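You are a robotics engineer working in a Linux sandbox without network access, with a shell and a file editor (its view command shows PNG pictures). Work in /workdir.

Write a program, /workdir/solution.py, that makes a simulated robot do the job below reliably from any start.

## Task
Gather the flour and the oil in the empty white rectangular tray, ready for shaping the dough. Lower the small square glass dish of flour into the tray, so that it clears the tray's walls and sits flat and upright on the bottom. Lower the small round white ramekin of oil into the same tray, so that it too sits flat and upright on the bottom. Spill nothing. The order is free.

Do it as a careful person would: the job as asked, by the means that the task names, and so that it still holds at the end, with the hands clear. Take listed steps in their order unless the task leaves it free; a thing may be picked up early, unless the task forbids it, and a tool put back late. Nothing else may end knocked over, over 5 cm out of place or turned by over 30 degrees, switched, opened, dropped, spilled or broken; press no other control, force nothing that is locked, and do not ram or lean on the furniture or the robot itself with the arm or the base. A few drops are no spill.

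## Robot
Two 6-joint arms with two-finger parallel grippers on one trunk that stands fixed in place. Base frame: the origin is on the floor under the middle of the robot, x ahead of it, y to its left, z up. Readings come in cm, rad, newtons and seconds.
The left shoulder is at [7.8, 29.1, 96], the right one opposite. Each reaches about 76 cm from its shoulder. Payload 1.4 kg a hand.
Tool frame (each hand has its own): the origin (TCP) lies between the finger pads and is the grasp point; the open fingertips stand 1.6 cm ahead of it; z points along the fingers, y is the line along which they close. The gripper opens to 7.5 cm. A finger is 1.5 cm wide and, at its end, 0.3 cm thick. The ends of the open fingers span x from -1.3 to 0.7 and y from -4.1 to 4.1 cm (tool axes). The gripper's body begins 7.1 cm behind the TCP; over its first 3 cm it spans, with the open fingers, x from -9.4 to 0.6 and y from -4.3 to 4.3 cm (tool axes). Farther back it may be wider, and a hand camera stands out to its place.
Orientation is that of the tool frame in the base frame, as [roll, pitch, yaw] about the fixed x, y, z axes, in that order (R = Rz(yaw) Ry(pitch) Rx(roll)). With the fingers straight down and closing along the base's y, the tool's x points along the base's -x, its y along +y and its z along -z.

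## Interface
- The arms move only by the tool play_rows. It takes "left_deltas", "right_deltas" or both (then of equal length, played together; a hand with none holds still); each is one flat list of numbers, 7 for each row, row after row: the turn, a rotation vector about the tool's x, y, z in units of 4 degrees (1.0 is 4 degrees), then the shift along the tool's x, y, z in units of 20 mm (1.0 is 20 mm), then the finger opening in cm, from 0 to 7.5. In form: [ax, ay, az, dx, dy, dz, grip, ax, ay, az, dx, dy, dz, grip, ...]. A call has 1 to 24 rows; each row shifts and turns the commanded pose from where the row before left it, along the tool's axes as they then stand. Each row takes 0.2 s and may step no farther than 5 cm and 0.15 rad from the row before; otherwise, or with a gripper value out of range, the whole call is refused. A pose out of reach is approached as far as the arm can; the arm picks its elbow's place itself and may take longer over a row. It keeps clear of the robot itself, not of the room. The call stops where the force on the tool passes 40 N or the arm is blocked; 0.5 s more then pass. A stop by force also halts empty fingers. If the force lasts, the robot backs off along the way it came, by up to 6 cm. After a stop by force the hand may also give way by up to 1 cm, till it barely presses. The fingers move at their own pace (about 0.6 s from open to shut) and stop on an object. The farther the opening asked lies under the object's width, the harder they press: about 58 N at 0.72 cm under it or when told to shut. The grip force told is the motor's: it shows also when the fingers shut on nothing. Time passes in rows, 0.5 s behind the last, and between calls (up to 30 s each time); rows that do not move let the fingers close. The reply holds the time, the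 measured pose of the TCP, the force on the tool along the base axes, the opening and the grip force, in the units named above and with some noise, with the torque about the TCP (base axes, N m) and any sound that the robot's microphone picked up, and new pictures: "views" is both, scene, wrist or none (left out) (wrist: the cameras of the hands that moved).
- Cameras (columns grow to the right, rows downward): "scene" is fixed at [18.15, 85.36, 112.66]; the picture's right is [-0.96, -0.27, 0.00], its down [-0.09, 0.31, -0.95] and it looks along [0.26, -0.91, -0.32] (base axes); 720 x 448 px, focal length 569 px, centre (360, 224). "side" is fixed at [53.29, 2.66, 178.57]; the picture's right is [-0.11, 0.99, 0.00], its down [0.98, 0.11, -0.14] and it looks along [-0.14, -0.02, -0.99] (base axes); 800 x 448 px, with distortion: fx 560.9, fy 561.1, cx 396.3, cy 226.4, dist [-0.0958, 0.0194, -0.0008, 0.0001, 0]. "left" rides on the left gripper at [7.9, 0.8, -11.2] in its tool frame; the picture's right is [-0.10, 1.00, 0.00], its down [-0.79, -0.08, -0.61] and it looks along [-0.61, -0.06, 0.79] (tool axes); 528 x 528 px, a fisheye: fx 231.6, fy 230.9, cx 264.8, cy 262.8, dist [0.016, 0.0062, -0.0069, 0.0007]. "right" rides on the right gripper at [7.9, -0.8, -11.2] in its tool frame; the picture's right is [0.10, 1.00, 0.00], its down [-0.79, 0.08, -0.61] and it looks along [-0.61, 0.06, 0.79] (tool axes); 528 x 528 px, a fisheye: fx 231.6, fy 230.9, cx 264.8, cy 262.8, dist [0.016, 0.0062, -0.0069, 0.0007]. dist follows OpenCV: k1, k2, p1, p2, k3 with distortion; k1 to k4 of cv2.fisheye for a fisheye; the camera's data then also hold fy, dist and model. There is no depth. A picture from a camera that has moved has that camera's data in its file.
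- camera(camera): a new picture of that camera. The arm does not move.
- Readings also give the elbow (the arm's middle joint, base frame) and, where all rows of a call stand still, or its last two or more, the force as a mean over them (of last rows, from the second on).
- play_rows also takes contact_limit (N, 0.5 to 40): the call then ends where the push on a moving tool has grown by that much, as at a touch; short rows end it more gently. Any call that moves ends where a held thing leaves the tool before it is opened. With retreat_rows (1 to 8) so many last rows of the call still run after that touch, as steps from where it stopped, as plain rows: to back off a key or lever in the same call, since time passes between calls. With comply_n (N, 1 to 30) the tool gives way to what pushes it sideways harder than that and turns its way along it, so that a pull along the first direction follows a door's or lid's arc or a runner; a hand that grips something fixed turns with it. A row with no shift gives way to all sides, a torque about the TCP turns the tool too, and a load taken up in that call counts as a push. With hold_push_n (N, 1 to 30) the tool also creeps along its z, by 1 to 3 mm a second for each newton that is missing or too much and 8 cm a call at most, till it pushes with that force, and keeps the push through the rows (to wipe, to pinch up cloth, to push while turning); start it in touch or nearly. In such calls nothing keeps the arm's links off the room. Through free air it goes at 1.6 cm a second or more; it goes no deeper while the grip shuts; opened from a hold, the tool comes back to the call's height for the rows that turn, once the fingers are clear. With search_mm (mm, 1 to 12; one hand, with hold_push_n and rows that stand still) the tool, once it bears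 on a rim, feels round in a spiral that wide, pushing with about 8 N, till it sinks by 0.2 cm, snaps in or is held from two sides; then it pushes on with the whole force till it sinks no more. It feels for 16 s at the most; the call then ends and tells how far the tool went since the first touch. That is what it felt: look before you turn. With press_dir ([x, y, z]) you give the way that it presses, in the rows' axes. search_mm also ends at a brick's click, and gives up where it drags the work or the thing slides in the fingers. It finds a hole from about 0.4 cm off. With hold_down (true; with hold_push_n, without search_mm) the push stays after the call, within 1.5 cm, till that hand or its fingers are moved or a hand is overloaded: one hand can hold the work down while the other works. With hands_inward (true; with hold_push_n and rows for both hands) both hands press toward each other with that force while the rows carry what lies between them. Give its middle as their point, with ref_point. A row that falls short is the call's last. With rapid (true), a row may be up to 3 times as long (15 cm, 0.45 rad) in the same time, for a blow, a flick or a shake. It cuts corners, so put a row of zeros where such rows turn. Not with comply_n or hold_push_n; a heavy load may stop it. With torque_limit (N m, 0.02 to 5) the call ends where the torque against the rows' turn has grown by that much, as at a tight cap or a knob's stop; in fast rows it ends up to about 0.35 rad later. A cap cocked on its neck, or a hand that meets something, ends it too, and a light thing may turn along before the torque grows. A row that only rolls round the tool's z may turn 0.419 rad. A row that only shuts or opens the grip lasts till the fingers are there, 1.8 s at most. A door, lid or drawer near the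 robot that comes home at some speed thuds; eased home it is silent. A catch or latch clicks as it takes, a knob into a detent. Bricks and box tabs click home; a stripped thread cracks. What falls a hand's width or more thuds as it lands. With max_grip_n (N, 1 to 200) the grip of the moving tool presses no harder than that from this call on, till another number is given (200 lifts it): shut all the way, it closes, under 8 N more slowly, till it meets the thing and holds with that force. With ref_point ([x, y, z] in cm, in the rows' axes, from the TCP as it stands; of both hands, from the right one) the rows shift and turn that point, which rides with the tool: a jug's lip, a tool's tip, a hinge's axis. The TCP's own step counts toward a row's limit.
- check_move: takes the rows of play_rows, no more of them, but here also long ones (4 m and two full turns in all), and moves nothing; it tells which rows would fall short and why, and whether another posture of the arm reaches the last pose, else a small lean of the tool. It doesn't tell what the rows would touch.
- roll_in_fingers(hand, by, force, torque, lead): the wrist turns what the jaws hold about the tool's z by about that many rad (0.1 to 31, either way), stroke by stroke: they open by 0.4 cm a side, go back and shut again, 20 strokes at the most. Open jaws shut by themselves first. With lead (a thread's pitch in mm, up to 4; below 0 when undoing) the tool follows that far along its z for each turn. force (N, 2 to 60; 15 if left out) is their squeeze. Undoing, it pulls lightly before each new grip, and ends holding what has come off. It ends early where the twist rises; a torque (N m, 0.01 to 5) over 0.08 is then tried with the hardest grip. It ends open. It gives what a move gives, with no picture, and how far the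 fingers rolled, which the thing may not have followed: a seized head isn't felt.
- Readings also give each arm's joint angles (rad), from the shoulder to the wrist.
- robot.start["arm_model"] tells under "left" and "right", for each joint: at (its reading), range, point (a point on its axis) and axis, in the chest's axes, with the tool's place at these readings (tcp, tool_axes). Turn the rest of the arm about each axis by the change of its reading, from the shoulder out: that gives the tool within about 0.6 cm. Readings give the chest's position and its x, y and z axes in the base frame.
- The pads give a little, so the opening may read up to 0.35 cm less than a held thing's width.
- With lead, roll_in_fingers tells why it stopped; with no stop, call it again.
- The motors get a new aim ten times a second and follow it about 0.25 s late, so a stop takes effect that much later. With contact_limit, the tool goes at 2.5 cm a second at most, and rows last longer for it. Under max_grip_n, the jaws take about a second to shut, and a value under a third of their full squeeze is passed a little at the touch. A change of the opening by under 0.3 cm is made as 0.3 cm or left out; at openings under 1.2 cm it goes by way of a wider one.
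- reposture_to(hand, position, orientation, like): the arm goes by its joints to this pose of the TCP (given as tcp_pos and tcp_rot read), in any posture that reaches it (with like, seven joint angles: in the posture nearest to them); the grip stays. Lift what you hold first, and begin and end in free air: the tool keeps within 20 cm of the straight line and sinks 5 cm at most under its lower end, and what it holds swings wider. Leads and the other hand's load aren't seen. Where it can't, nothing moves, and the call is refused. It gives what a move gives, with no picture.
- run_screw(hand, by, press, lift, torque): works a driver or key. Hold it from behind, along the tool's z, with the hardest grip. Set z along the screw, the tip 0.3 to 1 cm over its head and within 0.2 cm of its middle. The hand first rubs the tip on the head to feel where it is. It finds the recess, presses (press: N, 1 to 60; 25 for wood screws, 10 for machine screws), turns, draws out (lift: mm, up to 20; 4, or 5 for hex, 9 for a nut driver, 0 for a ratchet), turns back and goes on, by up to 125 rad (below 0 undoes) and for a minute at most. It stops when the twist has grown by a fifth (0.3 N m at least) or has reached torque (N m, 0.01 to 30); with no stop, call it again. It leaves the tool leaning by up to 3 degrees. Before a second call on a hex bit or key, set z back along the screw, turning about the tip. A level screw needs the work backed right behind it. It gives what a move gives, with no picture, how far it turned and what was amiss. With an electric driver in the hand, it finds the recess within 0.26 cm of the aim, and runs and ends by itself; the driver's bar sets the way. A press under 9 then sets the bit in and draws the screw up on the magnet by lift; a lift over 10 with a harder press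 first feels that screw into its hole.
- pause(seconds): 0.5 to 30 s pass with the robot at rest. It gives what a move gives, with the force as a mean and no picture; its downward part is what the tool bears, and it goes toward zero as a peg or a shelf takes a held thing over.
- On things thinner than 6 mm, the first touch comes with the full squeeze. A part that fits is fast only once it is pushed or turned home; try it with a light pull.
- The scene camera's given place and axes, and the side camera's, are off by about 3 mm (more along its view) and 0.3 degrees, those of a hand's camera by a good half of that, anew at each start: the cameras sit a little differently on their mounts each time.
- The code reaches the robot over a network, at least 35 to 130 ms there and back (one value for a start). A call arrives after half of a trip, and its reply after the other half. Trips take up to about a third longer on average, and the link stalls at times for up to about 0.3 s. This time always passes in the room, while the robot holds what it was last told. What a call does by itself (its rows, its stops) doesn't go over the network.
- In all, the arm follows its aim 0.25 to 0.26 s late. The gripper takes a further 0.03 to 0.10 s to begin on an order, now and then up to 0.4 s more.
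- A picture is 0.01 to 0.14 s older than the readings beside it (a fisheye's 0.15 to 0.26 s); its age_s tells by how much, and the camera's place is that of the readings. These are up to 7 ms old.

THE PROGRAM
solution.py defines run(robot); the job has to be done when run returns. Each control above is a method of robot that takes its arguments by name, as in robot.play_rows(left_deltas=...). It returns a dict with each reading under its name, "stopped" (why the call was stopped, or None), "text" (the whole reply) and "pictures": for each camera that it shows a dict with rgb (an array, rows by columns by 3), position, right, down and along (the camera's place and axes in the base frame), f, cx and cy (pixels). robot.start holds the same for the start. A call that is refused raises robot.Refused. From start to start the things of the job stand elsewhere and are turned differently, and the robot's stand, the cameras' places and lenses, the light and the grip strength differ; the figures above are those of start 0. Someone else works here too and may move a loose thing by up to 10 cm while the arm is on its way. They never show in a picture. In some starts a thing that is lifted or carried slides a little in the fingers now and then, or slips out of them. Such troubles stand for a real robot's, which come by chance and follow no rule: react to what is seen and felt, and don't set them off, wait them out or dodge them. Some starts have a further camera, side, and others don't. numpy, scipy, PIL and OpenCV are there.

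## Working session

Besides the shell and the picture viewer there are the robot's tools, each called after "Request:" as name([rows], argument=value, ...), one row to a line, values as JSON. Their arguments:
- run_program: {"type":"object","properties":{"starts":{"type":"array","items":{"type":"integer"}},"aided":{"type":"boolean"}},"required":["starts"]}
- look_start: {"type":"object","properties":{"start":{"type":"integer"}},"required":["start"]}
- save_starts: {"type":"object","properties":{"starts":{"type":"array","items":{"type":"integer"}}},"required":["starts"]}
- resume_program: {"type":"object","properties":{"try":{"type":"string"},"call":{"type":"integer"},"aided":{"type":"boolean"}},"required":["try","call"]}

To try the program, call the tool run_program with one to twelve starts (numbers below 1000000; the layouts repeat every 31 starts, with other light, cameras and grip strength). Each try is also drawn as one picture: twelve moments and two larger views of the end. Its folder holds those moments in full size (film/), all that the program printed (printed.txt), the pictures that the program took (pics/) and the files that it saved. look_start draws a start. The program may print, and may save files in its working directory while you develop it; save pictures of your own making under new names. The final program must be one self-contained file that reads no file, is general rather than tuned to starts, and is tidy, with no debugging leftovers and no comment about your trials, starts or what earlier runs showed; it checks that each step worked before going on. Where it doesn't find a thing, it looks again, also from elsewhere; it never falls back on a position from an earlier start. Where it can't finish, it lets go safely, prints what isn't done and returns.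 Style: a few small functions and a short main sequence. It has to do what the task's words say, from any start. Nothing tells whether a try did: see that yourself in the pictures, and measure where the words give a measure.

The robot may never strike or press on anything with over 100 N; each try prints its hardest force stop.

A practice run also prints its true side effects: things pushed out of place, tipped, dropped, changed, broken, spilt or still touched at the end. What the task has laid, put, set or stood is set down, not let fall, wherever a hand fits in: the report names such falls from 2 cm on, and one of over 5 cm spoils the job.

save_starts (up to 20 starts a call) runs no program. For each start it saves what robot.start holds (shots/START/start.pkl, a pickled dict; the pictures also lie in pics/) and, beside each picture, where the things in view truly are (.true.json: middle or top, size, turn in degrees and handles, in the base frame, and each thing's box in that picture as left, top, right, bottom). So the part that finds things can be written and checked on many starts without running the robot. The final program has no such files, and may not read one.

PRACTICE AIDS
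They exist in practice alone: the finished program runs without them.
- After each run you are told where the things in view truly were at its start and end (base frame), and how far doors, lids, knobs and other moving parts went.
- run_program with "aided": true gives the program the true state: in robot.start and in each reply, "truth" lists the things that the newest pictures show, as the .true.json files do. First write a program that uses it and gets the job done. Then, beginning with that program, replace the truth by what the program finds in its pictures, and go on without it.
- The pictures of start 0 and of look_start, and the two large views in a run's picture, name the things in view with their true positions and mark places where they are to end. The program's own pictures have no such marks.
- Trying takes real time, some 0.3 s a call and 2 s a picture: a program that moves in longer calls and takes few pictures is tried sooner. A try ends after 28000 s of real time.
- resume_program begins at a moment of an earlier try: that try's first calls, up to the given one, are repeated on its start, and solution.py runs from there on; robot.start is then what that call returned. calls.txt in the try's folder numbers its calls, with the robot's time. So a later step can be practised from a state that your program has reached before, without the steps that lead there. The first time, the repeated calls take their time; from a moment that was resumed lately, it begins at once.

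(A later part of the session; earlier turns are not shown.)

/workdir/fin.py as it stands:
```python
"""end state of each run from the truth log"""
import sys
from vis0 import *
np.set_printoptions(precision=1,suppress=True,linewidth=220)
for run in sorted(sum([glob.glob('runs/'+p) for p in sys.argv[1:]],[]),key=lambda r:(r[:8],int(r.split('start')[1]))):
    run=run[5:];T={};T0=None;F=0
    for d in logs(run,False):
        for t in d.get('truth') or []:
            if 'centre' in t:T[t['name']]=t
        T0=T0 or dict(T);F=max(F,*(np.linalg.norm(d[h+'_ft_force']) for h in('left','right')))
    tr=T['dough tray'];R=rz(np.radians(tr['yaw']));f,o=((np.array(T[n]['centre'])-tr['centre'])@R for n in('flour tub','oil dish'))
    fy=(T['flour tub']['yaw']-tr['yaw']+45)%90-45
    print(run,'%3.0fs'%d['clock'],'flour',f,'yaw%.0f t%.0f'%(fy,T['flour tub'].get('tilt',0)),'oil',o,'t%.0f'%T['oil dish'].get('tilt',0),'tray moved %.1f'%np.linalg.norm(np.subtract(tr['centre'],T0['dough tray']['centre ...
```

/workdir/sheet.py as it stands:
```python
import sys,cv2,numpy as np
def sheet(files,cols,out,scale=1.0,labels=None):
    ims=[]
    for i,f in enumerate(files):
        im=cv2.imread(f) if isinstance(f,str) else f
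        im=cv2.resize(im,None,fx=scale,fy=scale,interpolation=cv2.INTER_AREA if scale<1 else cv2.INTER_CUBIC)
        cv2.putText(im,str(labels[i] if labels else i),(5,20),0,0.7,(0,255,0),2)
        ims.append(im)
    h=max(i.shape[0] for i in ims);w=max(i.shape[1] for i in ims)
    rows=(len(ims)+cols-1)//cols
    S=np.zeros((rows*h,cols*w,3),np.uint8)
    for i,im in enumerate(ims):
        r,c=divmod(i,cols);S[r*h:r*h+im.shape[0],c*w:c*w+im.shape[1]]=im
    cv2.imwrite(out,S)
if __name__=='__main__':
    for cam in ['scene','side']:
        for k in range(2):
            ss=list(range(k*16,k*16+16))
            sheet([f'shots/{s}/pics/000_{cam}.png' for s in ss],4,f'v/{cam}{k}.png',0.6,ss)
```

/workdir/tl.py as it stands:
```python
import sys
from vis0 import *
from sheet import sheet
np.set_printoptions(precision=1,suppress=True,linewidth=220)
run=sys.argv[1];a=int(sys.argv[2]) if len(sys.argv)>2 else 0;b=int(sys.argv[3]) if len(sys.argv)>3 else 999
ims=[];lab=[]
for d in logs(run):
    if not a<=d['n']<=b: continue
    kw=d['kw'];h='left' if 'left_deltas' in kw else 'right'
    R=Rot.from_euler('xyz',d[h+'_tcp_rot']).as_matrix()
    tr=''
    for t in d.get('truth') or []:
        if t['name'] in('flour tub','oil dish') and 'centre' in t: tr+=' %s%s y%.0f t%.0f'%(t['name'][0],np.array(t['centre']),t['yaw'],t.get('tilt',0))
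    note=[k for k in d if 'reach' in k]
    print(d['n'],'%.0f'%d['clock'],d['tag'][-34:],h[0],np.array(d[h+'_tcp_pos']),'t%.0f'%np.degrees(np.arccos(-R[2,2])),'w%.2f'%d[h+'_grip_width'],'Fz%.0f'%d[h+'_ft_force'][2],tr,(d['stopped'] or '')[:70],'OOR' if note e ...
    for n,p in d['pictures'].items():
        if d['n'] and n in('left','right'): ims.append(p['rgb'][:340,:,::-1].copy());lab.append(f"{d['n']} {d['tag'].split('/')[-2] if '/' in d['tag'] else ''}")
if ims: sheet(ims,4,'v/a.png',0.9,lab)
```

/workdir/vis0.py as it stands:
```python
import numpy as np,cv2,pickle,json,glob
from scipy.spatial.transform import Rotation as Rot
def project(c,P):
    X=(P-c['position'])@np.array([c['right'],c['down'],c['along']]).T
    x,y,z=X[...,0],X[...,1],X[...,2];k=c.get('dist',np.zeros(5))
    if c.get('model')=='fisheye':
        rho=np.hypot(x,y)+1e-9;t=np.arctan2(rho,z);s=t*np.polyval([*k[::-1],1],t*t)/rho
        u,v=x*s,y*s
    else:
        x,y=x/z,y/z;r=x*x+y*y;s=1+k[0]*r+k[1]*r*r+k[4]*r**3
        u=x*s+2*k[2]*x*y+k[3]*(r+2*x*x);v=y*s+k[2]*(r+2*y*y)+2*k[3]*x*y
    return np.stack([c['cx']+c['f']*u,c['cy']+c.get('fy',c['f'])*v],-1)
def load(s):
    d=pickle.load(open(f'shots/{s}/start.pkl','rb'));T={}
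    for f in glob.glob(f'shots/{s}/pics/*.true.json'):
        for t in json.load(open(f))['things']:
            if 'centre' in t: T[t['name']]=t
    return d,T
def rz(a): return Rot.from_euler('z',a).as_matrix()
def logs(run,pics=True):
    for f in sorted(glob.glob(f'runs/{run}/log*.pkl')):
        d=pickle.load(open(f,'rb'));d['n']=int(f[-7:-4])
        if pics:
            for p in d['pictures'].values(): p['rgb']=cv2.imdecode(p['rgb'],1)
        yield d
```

Request:
run_program(starts=[14,13,15,12,17,18], aided=true)

```text
start 14: the program ran to its end; ended at 179 s after 100 calls; force stops 0; side effects: none; picture: runs/011_start14/film.png
truly, at the start (base frame, cm): flour tub middle [60.5, -0.5, 78.6], turned 109.0 degrees; dough tray top [37.4, 13.1, 76.4], turned 51.0 degrees; oil dish middle [74.0, -6.2, 78.3], turned -136.0 degrees; dough tray middle [37.4, 13.1, 78.5], turned 51.0 degrees; flowered plate middle [57.9, 39.2, 76.9], turned -45.0 degrees; mozzarella piece middle [69.0, 20.3, 79.4], turned -35.0 degrees; mozzarella piece middle [68.1, 23.7, 79.0], turned -55.0 degrees; mozzarella piece middle [70.9, 18.7, 79.5], turned -42.0 degrees; mozzarella piece middle [70.4, 22.0, 79.1], turned -47.0 degrees
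truly, at the end (base frame, cm): flour tub middle [35.3, 18.5, 79.0], turned 140.0 degrees; dough tray top [37.4, 13.1, 76.4], turned 51.0 degrees; oil dish middle [43.7, 9.1, 78.7], turned -100.0 degrees; pastry brush middle [24.0, 56.6, 76.6], turned -40.0 degrees; wooden spoon middle [31.8, 60.1, 76.8], turned -49.0 degrees; flour spoon middle [36.4, 66.1, 76.9], turned -42.0 degrees; pepper mill middle [48.1, 67.9, 85.0], turned -45.0 degrees; flowered plate middle [57.9, 39.2, 76.9], turned -45.0 degrees; dough tray middle [37.4, 13.1, 78.5], turned 51.0 degrees; salt shaker middle [44.5, 74.2, 80.4], turned -45.0 degrees; bottle cap middle [71.6, 53.2, 106.1], turned 59.0 degrees

start 13: the program ran to its end; ended at 173 s after 100 calls; force stops 0; side effects: none; picture: runs/011_start13/film.png
truly, at the start (base frame, cm): flour tub middle [58.6, -1.7, 78.6], turned -66.0 degrees; dough tray top [43.5, 20.5, 76.4], turned 52.0 degrees; oil dish middle [72.7, -9.4, 78.3], turned -112.0 degrees; dough tray middle [43.5, 20.5, 78.5], turned 52.0 degrees; mozzarella piece middle [65.5, 23.9, 79.4], turned -35.0 degrees; mozzarella piece middle [64.6, 27.2, 79.0], turned -55.0 degrees; flowered plate middle [54.3, 42.7, 76.9], turned -45.0 degrees; mozzarella piece middle [67.4, 22.3, 79.5], turned -42.0 degrees; mozzarella piece middle [66.8, 25.6, 79.1], turned -47.0 degrees; mozzarella piece middle [67.7, 23.8, 77.8], turned -43.0 degrees; mozzarella piece middle [67.0, 26.7, 77.8], turned -59.0 degrees; mozzarella crumb middle [66.5, 29.3, 76.9], turned -43.0 degrees; mozzarella piece middle [69.6, 25.3, 80.1], turned -11.0 degrees; square bowl middle [68.5, 28.3, 80.4], turned -45.0 degrees; mozzarella piece middle [69.4, 22.1, 78.4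], turned -53.0 degrees; mozzarella piece middle [71.1, 22.8, 80.5], turned -44.0 degrees
truly, at the end (base frame, cm): flour tub middle [48.9, 16.6, 79.0], turned -38.0 degrees; dough tray top [43.6, 20.5, 76.4], turned 52.0 degrees; oil dish middle [39.2, 24.7, 78.7], turned -119.0 degrees; pastry brush middle [20.5, 60.1, 76.6], turned -40.0 degrees; wooden spoon middle [28.3, 63.7, 76.8], turned -49.0 degrees; flour spoon middle [32.9, 69.7, 76.9], turned -42.0 degrees; flowered plate middle [54.3, 42.7, 76.9], turned -45.0 degrees; pepper mill middle [44.5, 71.4, 85.0], turned -45.0 degrees; dough tray middle [43.6, 20.5, 78.5], turned 52.0 degrees; bottle cap middle [68.1, 56.8, 106.1], turned 59.0 degrees; salt shaker middle [41.0, 77.8, 80.4], turned -45.0 degrees

start 15: the program ran to its end; ended at 190 s after 106 calls; force stops 0; side effects: none; picture: runs/011_start15/film.png
truly, at the start (base frame, cm): flour tub middle [57.1, -0.3, 78.6], turned 95.0 degrees; dough tray top [41.3, 18.5, 76.4], turned 56.0 degrees; oil dish middle [75.3, -17.0, 78.3], turned 1.0 degrees; dough tray middle [41.3, 18.5, 78.5], turned 56.0 degrees; mozzarella piece middle [65.5, 23.9, 79.4], turned -35.0 degrees; mozzarella piece middle [64.6, 27.2, 79.0], turned -55.0 degrees; mozzarella piece middle [67.4, 22.3, 79.5], turned -42.0 degrees; mozzarella piece middle [66.8, 25.5, 79.1], turned -47.0 degrees
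truly, at the end (base frame, cm): flour tub middle [45.6, 15.7, 79.0], turned 57.0 degrees; dough tray top [41.0, 18.7, 76.4], turned 56.0 degrees; oil dish middle [34.7, 23.8, 78.7], turned 21.0 degrees; pastry brush middle [20.5, 60.1, 76.6], turned -40.0 degrees; wooden spoon middle [28.3, 63.6, 76.8], turned -49.0 degrees; flour spoon middle [32.9, 69.6, 76.9], turned -42.0 degrees; pepper mill middle [44.5, 71.4, 85.0], turned -45.0 degrees; flowered plate middle [54.4, 42.7, 76.9], turned -45.0 degrees; dough tray middle [41.0, 18.7, 78.5], turned 56.0 degrees; bottle cap middle [68.1, 56.8, 106.1], turned 59.0 degrees; salt shaker middle [41.0, 77.8, 80.4], turned -45.0 degrees

start 12: the program ran to its end; ended at 189 s after 103 calls; force stops 0; side effects: none; picture: runs/011_start12/film.png
truly, at the start (base frame, cm): flour tub middle [59.7, -0.8, 78.6], turned 113.0 degrees; dough tray top [40.8, 16.3, 76.4], turned 49.0 degrees; oil dish middle [72.3, -18.5, 78.3], turned 70.0 degrees; dough tray middle [40.8, 16.3, 78.5], turned 49.0 degrees; mozzarella piece middle [62.0, 20.3, 79.4], turned -35.0 degrees; mozzarella piece middle [61.1, 23.7, 79.0], turned -55.0 degrees; mozzarella piece middle [63.8, 18.7, 79.5], turned -42.0 degrees; mozzarella piece middle [63.3, 22.0, 79.1], turned -47.0 degrees; mozzarella piece middle [64.2, 20.3, 77.8], turned -43.0 degrees; flowered plate middle [50.8, 39.2, 76.9], turned -45.0 degrees; mozzarella piece middle [63.5, 23.2, 77.8], turned -59.0 degrees; mozzarella piece middle [66.0, 21.8, 80.1], turned -11.0 degrees; mozzarella piece middle [65.9, 18.5, 78.4], turned -53.0 degrees; square bowl middle [65.0, 24.7, 80.4], turned -45.0 degrees; mozzarella piece middle [67.5, 19.2, 80.5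], turned -44.0 degrees; mozzarella piece middle [66.5, 22.3, 78.6], turned -39.0 degrees
truly, at the end (base frame, cm): flour tub middle [46.1, 11.5, 79.0], turned 137.0 degrees; dough tray top [40.8, 16.3, 76.4], turned 49.0 degrees; oil dish middle [36.3, 20.4, 78.7], turned 92.0 degrees; wooden spoon middle [24.7, 60.1, 76.8], turned -49.0 degrees; pastry brush middle [17.0, 56.6, 76.6], turned -40.0 degrees; pepper mill middle [41.0, 67.9, 85.0], turned -45.0 degrees; flour spoon middle [29.3, 66.1, 76.9], turned -42.0 degrees; flowered plate middle [50.8, 39.2, 76.9], turned -45.0 degrees; bottle cap middle [64.6, 53.2, 106.1], turned 59.0 degrees; salt shaker middle [37.5, 74.2, 80.4], turned -45.0 degrees; olive oil bottle middle [64.6, 53.2, 91.3], turned 59.0 degrees; dough tray middle [40.8, 16.3, 78.5], turned 49.0 degrees; basil sprig middle [60.5, 36.0, 78.6], turned -52.0 degrees

start 17: the program ran to its end; ended at 168 s after 97 calls; force stops 0; side effects: none; picture: runs/011_start17/film.png
truly, at the start (base frame, cm): flour tub middle [54.7, -8.9, 78.6], turned -116.0 degrees; dough tray top [37.3, 18.2, 76.4], turned -177.0 degrees; oil dish middle [71.0, -2.0, 78.3], turned -161.0 degrees; dough tray middle [37.3, 18.2, 78.5], turned -177.0 degrees
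truly, at the end (base frame, cm): flour tub middle [37.3, 12.3, 79.0], turned -86.0 degrees; dough tray top [37.4, 18.2, 76.4], turned -177.0 degrees; oil dish middle [37.7, 24.8, 78.7], turned -167.0 degrees; pastry brush middle [20.5, 60.1, 76.6], turned -40.0 degrees; wooden spoon middle [28.3, 63.6, 76.8], turned -49.0 degrees; dough tray middle [37.4, 18.2, 78.5], turned -177.0 degrees; flowered plate middle [54.4, 42.7, 76.9], turned -45.0 degrees; flour spoon middle [32.9, 69.6, 76.9], turned -42.0 degrees; pepper mill middle [44.5, 71.4, 85.0], turned -45.0 degrees; bottle cap middle [68.1, 56.8, 106.1], turned 59.0 degrees

start 18: the program ran to its end; ended at 188 s after 101 calls; force stops 0; side effects: none; picture: runs/011_start18/film.png
truly, at the start (base frame, cm): flour tub middle [54.8, -15.3, 78.6], turned -146.0 degrees; dough tray top [44.9, 6.7, 76.4], turned 135.0 degrees; oil dish middle [73.1, -11.6, 78.3], turned 62.0 degrees; dough tray middle [44.9, 6.7, 78.5], turned 135.0 degrees; mozzarella piece middle [65.5, 16.8, 79.4], turned -35.0 degrees; mozzarella piece middle [64.6, 20.1, 79.0], turned -55.0 degrees; flowered plate middle [54.4, 35.6, 76.9], turned -45.0 degrees; mozzarella piece middle [67.4, 15.2, 79.5], turned -42.0 degrees
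truly, at the end (base frame, cm): flour tub middle [40.8, 2.7, 79.0], turned -135.0 degrees; dough tray top [44.9, 6.7, 76.4], turned 135.0 degrees; oil dish middle [49.9, 12.4, 78.7], turned 52.0 degrees; wooden spoon middle [28.3, 56.6, 76.8], turned -49.0 degrees; pastry brush middle [20.5, 53.0, 76.6], turned -40.0 degrees; pepper mill middle [44.5, 64.3, 85.0], turned -45.0 degrees; flour spoon middle [32.9, 62.6, 76.9], turned -42.0 degrees; flowered plate middle [54.4, 35.6, 76.9], turned -45.0 degrees; salt shaker middle [41.0, 70.7, 80.4], turned -45.0 degrees; bottle cap middle [68.1, 49.7, 106.1], turned 59.0 degrees; olive oil bottle middle [68.1, 49.7, 91.3], turned 59.0 degrees
```

```bash
cd /workdir && export OMP_NUM_THREADS=1 OPENBLAS_NUM_THREADS=1; python fin.py '011*'; python grips.py '011*'
```

```text
011_start12 189s flour [-0.1 -7.1  0.5] yaw-2 t0 oil [0.1 6.1 0.2] t0 tray moved 0.0 F17 | 
011_start13 173s flour [ 0.2 -6.6  0.5] yaw0 t0 oil [0.6 6.1 0.2] t0 tray moved 0.1 F16 | 
011_start14 179s flour [2.9 5.  0.5] yaw-1 t0 oil [ 0.9 -7.4  0.2] t0 tray moved 0.0 F14 | 
011_start15 190s flour [ 0.1 -5.5  0.5] yaw1 t0 oil [0.7 8.1 0.2] t0 tray moved 0.4 F15 | 
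011_start17 168s flour [0.4 5.9 0.5] yaw1 t0 oil [-0.6 -6.6  0.2] t0 tray moved 0.1 F14 | 
011_start18 188s flour [0.1 5.7 0.5] yaw0 t0 oil [ 0.5 -7.6  0.2] t0 tray moved 0.0 F17 | 
start12 fl c16 w0.56>0.60 F54 z80.1 t35 push0.1 | down c33 +25s h0.5>1.0 maxtilt5 jump0.3 end[46.  11.4 79. ] t0
start12 or c49 w0.68>0.64 F54 z80.5 t49 push0.5 | down c60 +19s h0.1>0.2 maxtilt4 jump0.2 end[60.6 -6.  78.3] t0
start12 or c77 w0.60>0.56 F54 z80.3 t37 push0.5 | down c96 +31s h0.6>1.3 maxtilt3 jump0.3 end[36.3 20.4 78.7] t0
start13 fl c16 w0.59>0.59 F50 z80.3 t37 push0.1 | down c34 +26s h0.4>1.0 maxtilt6 jump0.3 end[48.9 16.5 79. ] t0
start13 or c52 w0.69>0.69 F50 z81.0 t57 push0.9 | down c63 +18s h0.2>0.3 maxtilt3 jump0.3 end[58.2 -2.1 78.3] t0
start13 ol c77 w0.62>0.62 F50 z81.2 t39 push0.3 | down c94 +27s h0.5>-0.3 maxtilt3 jump0.3 end[39.2 24.7 78.7] t0
start14 fr c15 w0.61>0.68 F52 z80.7 t42 push0.4 | down c33 +28s h0.4>1.9 maxtilt7 jump0.7 end[35.3 18.5 79. ] t0
start14 or c50 w0.57>0.53 F52 z81.9 t64 push0.4 | down c61 +17s h0.4>0.6 maxtilt6 jump0.2 end[61.9 -0.9 78.3] t0
start14 or c76 w0.65>0.65 F52 z81.4 t46 push0.2 | down c93 +25s h0.5>0.5 maxtilt4 jump0.2 end[43.7  9.2 78.7] t0
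start15 fl c16 w0.63>0.62 F61 z80.1 t29 push0.1 | down c33 +26s h0.5>0.4 maxtilt7 jump0.3 end[45.9 15.6 79. ] t0
start15 or c49 w0.57>0.57 F61 z82.3 t62 push0.4 | down c62 +20s h0.3>0.1 maxtilt5 jump0.3 end[61.5 -2.8 78.3] t0
start15 or c79 w0.64>0.63 F59 z80.9 t43 push0.5 | down c99 +32s h0.7>0.7 maxtilt4 jump0.5 end[34.7 23.8 78.7] t0
start17 fr c15 w0.58>0.58 F59 z80.0 t23 push0.1 | down c32 +26s h0.6>1.3 maxtilt3 jump0.3 end[37.3 12.3 79. ] t0
start17 or c50 w0.65>0.65 F59 z81.4 t58 push0.8 | down c61 +17s h0.3>0.2 maxtilt6 jump0.4 end[59.   5.8 78.3] t0
start17 ol c75 w0.61>0.61 F59 z81.3 t37 push0.2 | down c91 +26s h0.5>-0.7 maxtilt4 jump0.3 end[37.8 24.7 78.7] t0
start18 fr c14 w0.66>0.66 F60 z80.2 t21 push0.2 | down c30 +26s h0.4>0.3 maxtilt3 jump0.3 end[40.8  2.7 79. ] t0
start18 or c50 w0.74>0.70 F58 z79.3 t50 push1.1 | down c61 +18s h0.3>0.2 maxtilt5 jump0.2 end[ 62.6 -12.5  78.3] t0
start18 or c76 w0.55>0.55 F59 z79.9 t31 push0.4 | down c94 +29s h0.5>0.5 maxtilt2 jump0.2 end[49.9 12.4 78.7] t0
```

Request:
run_program(starts=[19,20,21,22,23,24,25,26], aided=true)

```text
start 19: the program ran to its end; ended at 148 s after 84 calls; force stops 0; side effects: none; picture: runs/012_start19/film.png
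truly, at the start (base frame, cm): flour tub middle [57.1, -6.9, 78.6], turned -19.0 degrees; dough tray top [30.9, 20.0, 76.4], turned -95.0 degrees; oil dish middle [65.4, -21.0, 78.3], turned -64.0 degrees; dough tray middle [30.9, 20.0, 78.5], turned -95.0 degrees; mozzarella piece middle [62.0, 20.3, 79.4], turned -35.0 degrees; mozzarella piece middle [63.8, 18.7, 79.5], turned -42.0 degrees; mozzarella piece middle [61.1, 23.7, 79.0], turned -55.0 degrees; mozzarella piece middle [63.3, 22.0, 79.1], turned -47.0 degrees; mozzarella piece middle [64.2, 20.3, 77.8], turned -43.0 degrees; mozzarella piece middle [63.5, 23.2, 77.8], turned -59.0 degrees; mozzarella piece middle [66.0, 21.8, 80.1], turned -11.0 degrees; mozzarella piece middle [65.9, 18.5, 78.4], turned -53.0 degrees; mozzarella piece middle [67.5, 19.2, 80.5], turned -44.0 degrees; square bowl middle [65.0, 24.7, 80.4], turned -45.0 degrees; mozzarella crumb middle [61.0, 29.3, 77.3], turned -30.0 degrees; flowered plate middle [50.8, 39.2, 76.9], turned -45.0 degrees
truly, at the end (base frame, cm): flour tub middle [36.6, 20.8, 79.0], turned -3.0 degrees; dough tray top [30.9, 20.0, 76.4], turned -95.0 degrees; oil dish middle [23.6, 21.2, 78.7], turned 14.0 degrees; wooden spoon middle [24.7, 60.1, 76.8], turned -49.0 degrees; pastry brush middle [17.0, 56.6, 76.6], turned -40.0 degrees; pepper mill middle [41.0, 67.9, 85.0], turned -45.0 degrees; flour spoon middle [29.3, 66.1, 76.9], turned -42.0 degrees; bottle cap middle [64.6, 53.2, 106.1], turned 59.0 degrees; flowered plate middle [50.8, 39.2, 76.9], turned -45.0 degrees; dough tray middle [30.9, 20.0, 78.5], turned -95.0 degrees; salt shaker middle [37.5, 74.2, 80.4], turned -45.0 degrees; olive oil bottle middle [64.6, 53.2, 91.3], turned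 59.0 degrees; basil sprig middle [60.5, 36.0, 78.6], turned -52.0 degrees

start 20: the program ran to its end; ended at 227 s after 127 calls; force stops 0; side effects: none; picture: runs/012_start20/film.png
truly, at the start (base frame, cm): flour tub middle [59.5, 0.8, 78.6], turned -137.0 degrees; dough tray top [36.6, 13.3, 76.4], turned 74.0 degrees; oil dish middle [71.9, -21.6, 78.3], turned -25.0 degrees; dough tray middle [36.6, 13.3, 78.5], turned 74.0 degrees; mozzarella piece middle [62.0, 20.3, 79.4], turned -35.0 degrees
truly, at the end (base frame, cm): flour tub middle [42.9, 11.2, 79.0], turned -107.0 degrees; dough tray top [36.6, 13.3, 76.4], turned 74.0 degrees; oil dish middle [30.7, 15.2, 78.7], turned -19.0 degrees; wooden spoon middle [24.7, 60.1, 76.8], turned -49.0 degrees; pastry brush middle [17.0, 56.6, 76.6], turned -40.0 degrees; pepper mill middle [41.0, 67.9, 85.0], turned -45.0 degrees; flour spoon middle [29.3, 66.1, 76.9], turned -42.0 degrees; flowered plate middle [50.8, 39.2, 76.9], turned -45.0 degrees; bottle cap middle [64.6, 53.2, 106.1], turned 59.0 degrees; salt shaker middle [37.5, 74.2, 80.4], turned -45.0 degrees; olive oil bottle middle [64.6, 53.2, 91.3], turned 59.0 degrees; dough tray middle [36.6, 13.3, 78.5], turned 74.0 degrees; basil sprig middle [60.5, 36.0, 78.6], turned -52.0 degrees
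Setback: the ramekin has left the fingers.

start 21: the program ran to its end; ended at 138 s after 80 calls; force stops 0; side effects: none; picture: runs/012_start21/film.png
truly, at the start (base frame, cm): flour tub middle [59.7, 7.8, 78.6], turned 12.0 degrees; dough tray top [32.4, 15.7, 76.4], turned 44.0 degrees; oil dish middle [63.7, -11.0, 78.3], turned 84.0 degrees; dough tray middle [32.4, 15.7, 78.5], turned 44.0 degrees; mozzarella piece middle [62.0, 27.4, 79.4], turned -35.0 degrees; mozzarella piece middle [61.1, 30.7, 79.0], turned -55.0 degrees; mozzarella piece middle [63.8, 25.8, 79.5], turned -42.0 degrees; mozzarella piece middle [63.3, 29.1, 79.1], turned -47.0 degrees; mozzarella piece middle [63.5, 30.3, 77.8], turned -59.0 degrees; mozzarella piece middle [66.0, 28.8, 80.1], turned -11.0 degrees; mozzarella piece middle [65.9, 25.6, 78.4], turned -53.0 degrees; square bowl middle [65.0, 31.8, 80.4], turned -45.0 degrees; mozzarella piece middle [67.5, 26.3, 80.5], turned -44.0 degrees; flowered plate middle [50.8, 46.2, 76.9], turned -45.0 degrees; mozzarella piece middle [66.5, 29.4, 78.6], turned -39.0 degrees; mozzarella piece middle [68.2, 27.3, 78.5], turned -50.0 degrees
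truly, at the end (base frame, cm): flour tub middle [36.7, 11.1, 79.0], turned -45.0 degrees; dough tray top [32.3, 15.7, 76.4], turned 44.0 degrees; oil dish middle [27.5, 22.5, 78.7], turned 114.0 degrees; pastry brush middle [17.0, 63.6, 76.6], turned -40.0 degrees; flowered plate middle [50.8, 46.2, 76.9], turned -45.0 degrees; wooden spoon middle [24.7, 67.2, 76.8], turned -49.0 degrees; bottle cap middle [64.6, 60.3, 106.1], turned 59.0 degrees; dough tray middle [32.3, 15.7, 78.5], turned 44.0 degrees; flour spoon middle [29.3, 73.2, 76.9], turned -42.0 degrees; pepper mill middle [41.0, 75.0, 85.0], turned -45.0 degrees; olive oil bottle middle [64.6, 60.3, 91.3], turned 59.0 degrees; basil sprig middle [60.5, 43.1, 78.6], turned -52.0 degrees; mozzarella piece middle [61.1, 30.7, 79.0], turned -55.0 degrees

start 22: the program ran to its end; ended at 140 s after 78 calls; force stops 0; side effects: none; picture: runs/012_start22/film.png
truly, at the start (base frame, cm): flour tub middle [64.3, -0.2, 78.6], turned -80.0 degrees; dough tray top [42.6, 18.5, 76.4], turned 44.0 degrees; oil dish middle [64.3, -20.0, 78.3], turned -143.0 degrees; dough tray middle [42.6, 18.5, 78.5], turned 44.0 degrees; flowered plate middle [57.9, 39.2, 76.9], turned -45.0 degrees; mozzarella piece middle [69.0, 20.3, 79.4], turned -35.0 degrees; mozzarella piece middle [68.1, 23.7, 79.0], turned -55.0 degrees; mozzarella piece middle [70.9, 18.7, 79.5], turned -42.0 degrees; mozzarella piece middle [70.4, 22.0, 79.1], turned -47.0 degrees
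truly, at the end (base frame, cm): flour tub middle [39.2, 23.7, 79.0], turned -47.0 degrees; dough tray top [42.6, 18.5, 76.4], turned 44.0 degrees; oil dish middle [47.6, 14.1, 78.7], turned -122.0 degrees; pastry brush middle [24.0, 56.6, 76.6], turned -40.0 degrees; wooden spoon middle [31.8, 60.1, 76.8], turned -49.0 degrees; flour spoon middle [36.4, 66.1, 76.9], turned -42.0 degrees; pepper mill middle [48.1, 67.9, 85.0], turned -45.0 degrees; dough tray middle [42.6, 18.5, 78.5], turned 44.0 degrees; flowered plate middle [57.9, 39.2, 76.9], turned -45.0 degrees; salt shaker middle [44.5, 74.2, 80.4], turned -45.0 degrees; bottle cap middle [71.6, 53.2, 106.1], turned 59.0 degrees

start 23: the program ran to its end; ended at 111 s after 65 calls; force stops 0; side effects: none; picture: runs/012_start23/film.png
truly, at the start (base frame, cm): flour tub middle [49.4, 0.6, 78.6], turned 47.0 degrees; dough tray top [35.1, 22.5, 76.4], turned -51.0 degrees; oil dish middle [58.3, 10.7, 78.3], turned -78.0 degrees; dough tray middle [35.1, 22.5, 78.5], turned -51.0 degrees; mozzarella piece middle [62.0, 27.4, 79.4], turned -35.0 degrees; flowered plate middle [50.8, 46.2, 76.9], turned -45.0 degrees; mozzarella piece middle [61.1, 30.7, 79.0], turned -55.0 degrees; mozzarella piece middle [63.8, 25.8, 79.5], turned -42.0 degrees; mozzarella piece middle [63.3, 29.1, 79.1], turned -47.0 degrees; mozzarella piece middle [63.5, 30.3, 77.8], turned -59.0 degrees; mozzarella piece middle [64.2, 27.3, 77.8], turned -43.0 degrees; square bowl middle [65.0, 31.8, 80.4], turned -45.0 degrees; mozzarella piece middle [66.0, 28.8, 80.1], turned -11.0 degrees; mozzarella piece middle [65.9, 25.6, 78.4], turned -53.0 degrees; mozzarella piece middle [67.5, 26.3, 80.5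], turned -44.0 degrees; mozzarella piece middle [66.5, 29.4, 78.6], turned -39.0 degrees
truly, at the end (base frame, cm): flour tub middle [30.8, 19.2, 79.0], turned 39.0 degrees; dough tray top [35.1, 22.5, 76.4], turned -51.0 degrees; oil dish middle [40.8, 27.0, 78.7], turned -73.0 degrees; pastry brush middle [17.0, 63.6, 76.6], turned -40.0 degrees; wooden spoon middle [24.7, 67.2, 76.8], turned -49.0 degrees; dough tray middle [35.1, 22.5, 78.5], turned -51.0 degrees; flowered plate middle [50.8, 46.2, 76.9], turned -45.0 degrees; bottle cap middle [64.6, 60.3, 106.1], turned 59.0 degrees; flour spoon middle [29.3, 73.2, 76.9], turned -42.0 degrees; pepper mill middle [41.0, 75.0, 85.0], turned -45.0 degrees; olive oil bottle middle [64.6, 60.3, 91.3], turned 59.0 degrees; basil sprig middle [60.5, 43.1, 78.6], turned -52.0 degrees; mozzarella piece middle [61.1, 30.7, 79.0], turned -55.0 degrees

start 24: the program ran to its end; ended at 179 s after 99 calls; force stops 0; side effects: none; picture: runs/012_start24/film.png
truly, at the start (base frame, cm): flour tub middle [60.3, -3.7, 78.6], turned -151.0 degrees; dough tray top [38.2, 11.7, 76.4], turned 152.0 degrees; oil dish middle [67.8, -25.1, 78.3], turned 42.0 degrees; dough tray middle [38.2, 11.7, 78.5], turned 152.0 degrees; mozzarella piece middle [65.5, 16.8, 79.4], turned -35.0 degrees; mozzarella piece middle [64.6, 20.1, 79.0], turned -55.0 degrees
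truly, at the end (base frame, cm): flour tub middle [42.6, 16.1, 79.0], turned -120.0 degrees; dough tray top [38.2, 11.7, 76.4], turned 152.0 degrees; oil dish middle [35.6, 6.4, 78.7], turned 80.0 degrees; wooden spoon middle [28.3, 56.6, 76.8], turned -49.0 degrees; pastry brush middle [20.5, 53.0, 76.6], turned -40.0 degrees; pepper mill middle [44.5, 64.3, 85.0], turned -45.0 degrees; flour spoon middle [32.9, 62.6, 76.9], turned -42.0 degrees; salt shaker middle [41.0, 70.7, 80.4], turned -45.0 degrees; flowered plate middle [54.4, 35.6, 76.9], turned -45.0 degrees; bottle cap middle [68.1, 49.7, 106.1], turned 59.0 degrees; olive oil bottle middle [68.1, 49.7, 91.3], turned 59.0 degrees; dough tray middle [38.2, 11.7, 78.5], turned 152.0 degrees
Setback: the ramekin has left the fingers.

start 25: the program ran to its end; ended at 134 s after 76 calls; force stops 0; side effects: none; picture: runs/012_start25/film.png
truly, at the start (base frame, cm): flour tub middle [55.3, -2.2, 78.6], turned 89.0 degrees; dough tray top [38.3, 18.7, 76.4], turned -176.0 degrees; oil dish middle [61.7, -16.2, 78.3], turned 39.0 degrees; dough tray middle [38.3, 18.7, 78.5], turned -176.0 degrees; mozzarella piece middle [65.5, 23.9, 79.4], turned -35.0 degrees; mozzarella piece middle [67.4, 22.3, 79.5], turned -42.0 degrees; mozzarella piece middle [64.6, 27.2, 79.0], turned -55.0 degrees; mozzarella piece middle [66.8, 25.6, 79.1], turned -47.0 degrees; mozzarella piece middle [67.0, 26.7, 77.8], turned -59.0 degrees; mozzarella piece middle [69.4, 22.1, 78.4], turned -53.0 degrees; mozzarella piece middle [69.6, 25.3, 80.1], turned -11.0 degrees; flowered plate middle [54.3, 42.7, 76.9], turned -45.0 degrees; mozzarella piece middle [71.1, 22.8, 80.5], turned -44.0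 degrees; square bowl middle [68.5, 28.3, 80.4], turned -45.0 degrees
truly, at the end (base frame, cm): flour tub middle [38.8, 24.6, 79.0], turned 94.0 degrees; dough tray top [38.3, 18.7, 76.4], turned -176.0 degrees; oil dish middle [39.0, 12.0, 78.7], turned 49.0 degrees; pastry brush middle [20.5, 60.1, 76.6], turned -40.0 degrees; wooden spoon middle [28.3, 63.7, 76.8], turned -49.0 degrees; flour spoon middle [32.9, 69.7, 76.9], turned -42.0 degrees; flowered plate middle [54.3, 42.7, 76.9], turned -45.0 degrees; pepper mill middle [44.5, 71.4, 85.0], turned -45.0 degrees; dough tray middle [38.3, 18.7, 78.5], turned -176.0 degrees; bottle cap middle [68.1, 56.8, 106.1], turned 59.0 degrees; salt shaker middle [41.0, 77.8, 80.4], turned -45.0 degrees

start 26: the program ran to its end; ended at 136 s after 77 calls; force stops 0; side effects: none; picture: runs/012_start26/film.png
truly, at the start (base frame, cm): flour tub middle [55.8, 8.3, 78.6], turned -121.0 degrees; dough tray top [34.7, 21.0, 76.4], turned -68.0 degrees; oil dish middle [65.4, -7.8, 78.3], turned -118.0 degrees; dough tray middle [34.7, 21.0, 78.5], turned -68.0 degrees; mozzarella piece middle [61.1, 30.7, 79.0], turned -55.0 degrees; mozzarella piece middle [63.5, 30.3, 77.8], turned -59.0 degrees; mozzarella piece middle [66.0, 28.8, 80.1], turned -11.0 degrees; flowered plate middle [50.8, 46.2, 76.9], turned -45.0 degrees; square bowl middle [65.0, 31.8, 80.4], turned -45.0 degrees; mozzarella piece middle [65.9, 25.6, 78.4], turned -53.0 degrees; mozzarella piece middle [67.5, 26.3, 80.5], turned -44.0 degrees; mozzarella piece middle [66.8, 31.5, 77.4], turned -45.0 degrees; mozzarella piece middle [69.7, 27.6, 79.8], turned -46.0 degrees; mozzarella piece middle [69.3,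 31.1, 79.5], turned -61.0 degrees; mozzarella piece middle [68.0, 33.7, 78.7], turned -129.0 degrees; mozzarella piece middle [69.4, 29.5, 78.0], turned -42.0 degrees
truly, at the end (base frame, cm): flour tub middle [40.9, 23.6, 79.0], turned -67.0 degrees; dough tray top [34.7, 21.0, 76.4], turned -68.0 degrees; oil dish middle [28.6, 18.8, 78.7], turned -93.0 degrees; pastry brush middle [17.0, 63.6, 76.6], turned -40.0 degrees; flowered plate middle [50.8, 46.2, 76.9], turned -45.0 degrees; wooden spoon middle [24.7, 67.2, 76.8], turned -49.0 degrees; dough tray middle [34.7, 21.0, 78.5], turned -68.0 degrees; bottle cap middle [64.6, 60.3, 106.1], turned 59.0 degrees; flour spoon middle [29.3, 73.2, 76.9], turned -42.0 degrees; pepper mill middle [41.0, 75.0, 85.0], turned -45.0 degrees; olive oil bottle middle [64.6, 60.3, 91.3], turned 59.0 degrees; basil sprig middle [60.5, 43.1, 78.6], turned -52.0 degrees; mozzarella piece middle [61.1, 30.7, 79.0], turned -55.0 degrees
```

```bash
cd /workdir && export OMP_NUM_THREADS=1 OPENBLAS_NUM_THREADS=1; python fin.py '012*'; python grips.py '012*'; python tl.py 011_start14 18 36
```

```text
012_start19 148s flour [-1.3  5.6  0.5] yaw2 t0 oil [-0.6 -7.4  0.2] t0 tray moved 0.0 F17 | 
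012_start20 227s flour [-0.3 -6.6  0.5] yaw-1 t0 oil [0.2 6.2 0.2] t0 tray moved 0.0 F18 | the ramekin has left the fingers. 
012_start21 138s flour [-0.  -6.4  0.5] yaw1 t0 oil [1.3 8.2 0.2] t0 tray moved 0.1 F14 | 
012_start22 140s flour [1.2 6.1 0.5] yaw-1 t0 oil [ 0.5 -6.6  0.2] t0 tray moved 0.0 F17 | 
012_start23 111s flour [-0.1 -5.4  0.5] yaw0 t0 oil [0.1 7.3 0.2] t0 tray moved 0.0 F13 | 
012_start24 179s flour [-1.8 -6.   0.5] yaw-2 t0 oil [-0.2  5.9  0.2] t0 tray moved 0.0 F15 | the ramekin has left the fingers. 
012_start25 134s flour [-0.9 -5.9  0.5] yaw0 t0 oil [-0.2  6.7  0.2] t0 tray moved 0.0 F14 | 
012_start26 136s flour [-0.1  6.7  0.5] yaw1 t0 oil [-0.2 -6.5  0.2] t0 tray moved 0.0 F13 | 
start19 fr c16 w0.62>0.62 F57 z79.8 t26 push0.1 | down c35 +30s h0.4>1.3 maxtilt4 jump0.3 end[36.6 20.8 79. ] t0
start19 or c53 w0.55>0.55 F57 z79.4 t30 push0.4 | down c77 +39s h0.6>1.2 maxtilt4 jump0.3 end[23.6 21.2 78.7] t0
start20 fl c16 w0.62>0.62 F54 z79.8 t34 push0.2 | down c33 +26s h0.4>0.4 maxtilt4 jump0.2 end[42.9 11.2 79. ] t0
start20 or c49 w0.62>0.78 F54 z81.4 t48 push0.2 | SLIP c53 +5s h2.2>3.9 maxtilt7 jump0.7 end[ 71.8 -22.6  78.3] t0
start20 or c71 w0.70>0.70 F54 z80.8 t49 push0.7 | down c84 +20s h0.4>0.1 maxtilt6 jump0.2 end[59.  -8.9 78.3] t0
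start20 or c101 w0.59>0.59 F53 z80.6 t30 push0.3 | down c120 +30s h0.6>1.1 maxtilt3 jump0.2 end[30.7 15.2 78.7] t0
start21 fl c16 w0.55>0.55 F55 z79.8 t27 push0.0 | down c33 +26s h0.5>0.0 maxtilt3 jump0.3 end[36.9 11.2 79. ] t0
start21 or c51 w0.62>0.62 F55 z80.9 t38 push0.0 | down c73 +34s h0.5>1.0 maxtilt5 jump0.3 end[27.5 22.5 78.7] t0
start22 fr c15 w0.65>0.65 F50 z80.1 t43 push0.1 | down c33 +30s h0.7>1.2 maxtilt5 jump0.4 end[39.2 23.7 79. ] t0
start22 or c50 w0.61>0.50 F50 z80.0 t32 push0.5 | down c71 +33s h0.8>1.1 maxtilt7 jump0.3 end[47.6 14.1 78.7] t0
start23 fr c13 w0.62>0.60 F58 z80.3 t31 push0.1 | down c30 +26s h0.9>1.6 maxtilt8 jump0.4 end[30.8 19.2 79. ] t0
start23 ol c44 w0.53>0.51 F58 z80.1 t22 push0.2 | down c59 +23s h0.5>-0.2 maxtilt3 jump0.3 end[40.8 27.  78.7] t0
start24 fl c16 w0.59>0.59 F52 z80.0 t38 push0.1 | down c34 +28s h0.5>0.2 maxtilt5 jump0.3 end[42.6 16.1 79. ] t0
start24 or c51 w0.56>0.86 F52 z80.5 t41 push0.1 | SLIP c54 +5s h0.0>2.6 maxtilt2 jump2.6 end[ 66.6 -25.5  78.3] t0
start24 or c72 w0.59>0.53 F52 z80.0 t37 push0.4 | down c92 +32s h0.9>1.0 maxtilt7 jump0.3 end[35.6  6.4 78.7] t0
start25 fl c16 w0.58>0.58 F50 z80.0 t30 push0.2 | down c33 +28s h0.4>0.1 maxtilt5 jump0.2 end[38.8 24.6 79. ] t0
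start25 or c49 w0.54>0.51 F50 z79.7 t25 push0.6 | down c69 +31s h0.4>1.2 maxtilt3 jump0.3 end[39.  12.  78.7] t0
start26 fl c16 w0.59>0.59 F57 z80.1 t33 push0.1 | down c32 +24s h0.5>0.8 maxtilt3 jump0.2 end[40.9 23.6 79. ] t0
start26 or c48 w0.62>0.62 F57 z81.6 t46 push0.4 | down c70 +34s h0.7>0.7 maxtilt5 jump0.3 end[28.6 18.8 78.7] t0
18 32 attempt/shift/carry_low/bring/move r [61.9 -4.7 82.5] t39 w0.68 Fz-5  f[60.3 -0.6 79.2] y107 t1 o[74.  -6.2 78.3] y-136 t0   
19 33 attempt/shift/carry_low/bring/move r [62.1 -4.4 83.1] t40 w0.68 Fz-6  f[60.5 -0.3 79.8] y107 t2 o[74.  -6.2 78.3] y-136 t0   
20 34 pt/shift/carry_low/check_load/look r [62.1 -4.4 83.1] t40 w0.68 Fz-5  f[60.5 -0.3 79.8] y107 t2 o[74.  -6.2 78.3] y-136 t0   
21 36 ttempt/shift/carry_over/bring/move r [62.5 -4.2 88.7] t41 w0.68 Fz-6  f[61.  -0.1 85.4] y107 t3 o[74.  -6.2 78.3] y-136 t0   
22 37 t/shift/carry_over/check_load/look r [62.5 -4.2 88.7] t41 w0.68 Fz-6  f[61.1 -0.1 85.5] y107 t3 o[74.  -6.2 78.3] y-136 t0   
23 39 /shift/carry_over/glide/bring/move r [56.6  0.2 89.5] t41 w0.68 Fz-4  f[54.6  3.8 86.2] y115 t3 o[74.  -6.2 78.3] y-136 t0   
24 41 /shift/carry_over/glide/bring/move r [50.7  5.3 89.4] t41 w0.72 Fz-3  f[48.1  8.1 85.5] y124 t7 o[74.  -6.2 78.3] y-136 t0   
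25 44 /shift/carry_over/glide/bring/move r [44.6 10.3 89.4] t41 w0.72 Fz-6  f[41.6 12.6 85.5] y134 t6 o[74.  -6.2 78.3] y-136 t0   
26 46 /shift/carry_over/glide/bring/move r [38.4 15.5 89.7] t41 w0.72 Fz-4  f[35.  17.1 85.5] y143 t7 o[74.  -6.2 78.3] y-136 t0   
27 47 t/shift/carry_over/check_load/look r [38.4 15.5 89.9] t41 w0.72 Fz-4  f[35.  17.2 85.7] y143 t7 o[74.  -6.2 78.3] y-136 t0   
28 48 attempt/shift/set_down/bring/move r [38.4 16.4 88.5] t40 w0.72 Fz-4  f[35.2 18.1 84.4] y140 t6 o[74.  -6.2 78.3] y-136 t0   
29 49 attempt/shift/set_down/bring/move r [38.5 16.6 85.7] t40 w0.72 Fz-1  f[35.4 18.2 81.5] y140 t6 o[74.  -6.2 78.3] y-136 t0   
30 51 attempt/shift/set_down/bring/move r [38.4 16.6 83.5] t41 w0.68 Fz-0  f[35.3 18.3 79.5] y140 t6 o[74.  -6.2 78.3] y-136 t0   
31 53 attempt/shift/set_down/bring/move r [38.8 16.8 82.8] t41 w0.68 Fz0  f[35.4 18.5 79.1] y141 t2 o[74.  -6.2 78.3] y-136 t0   
32 54 attempt/shift/set_down/bring/move r [38.8 16.8 82.5] t41 w0.68 Fz-0  f[35.3 18.5 79. ] y140 t0 o[74.  -6.2 78.3] y-136 t0   
33 56 attempt/shift/let_go/grip r [38.8 16.8 82.6] t41 w2.39 Fz2  f[35.3 18.5 79. ] y140 t0 o[74.  -6.2 78.3] y-136 t0   
34 57 attempt/shift/let_go/move r [38.5 16.4 84.4] t39 w2.39 Fz-4  f[35.3 18.5 79. ] y140 t0 o[74.  -6.2 78.3] y-136 t0   
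35 59 attempt/shift/let_go/move r [37.6 15.2 93.5] t41 w2.39 Fz-4  f[35.3 18.5 79. ] y140 t0 o[74.  -6.2 78.3] y-136 t0   
36 61 attempt/shift/let_go/move r [ 34.2  10.4 101.6] t42 w2.39 Fz1  f[35.3 18.5 79. ] y140 t0 o[74.  -6.2 78.3] y-136 t0   
```

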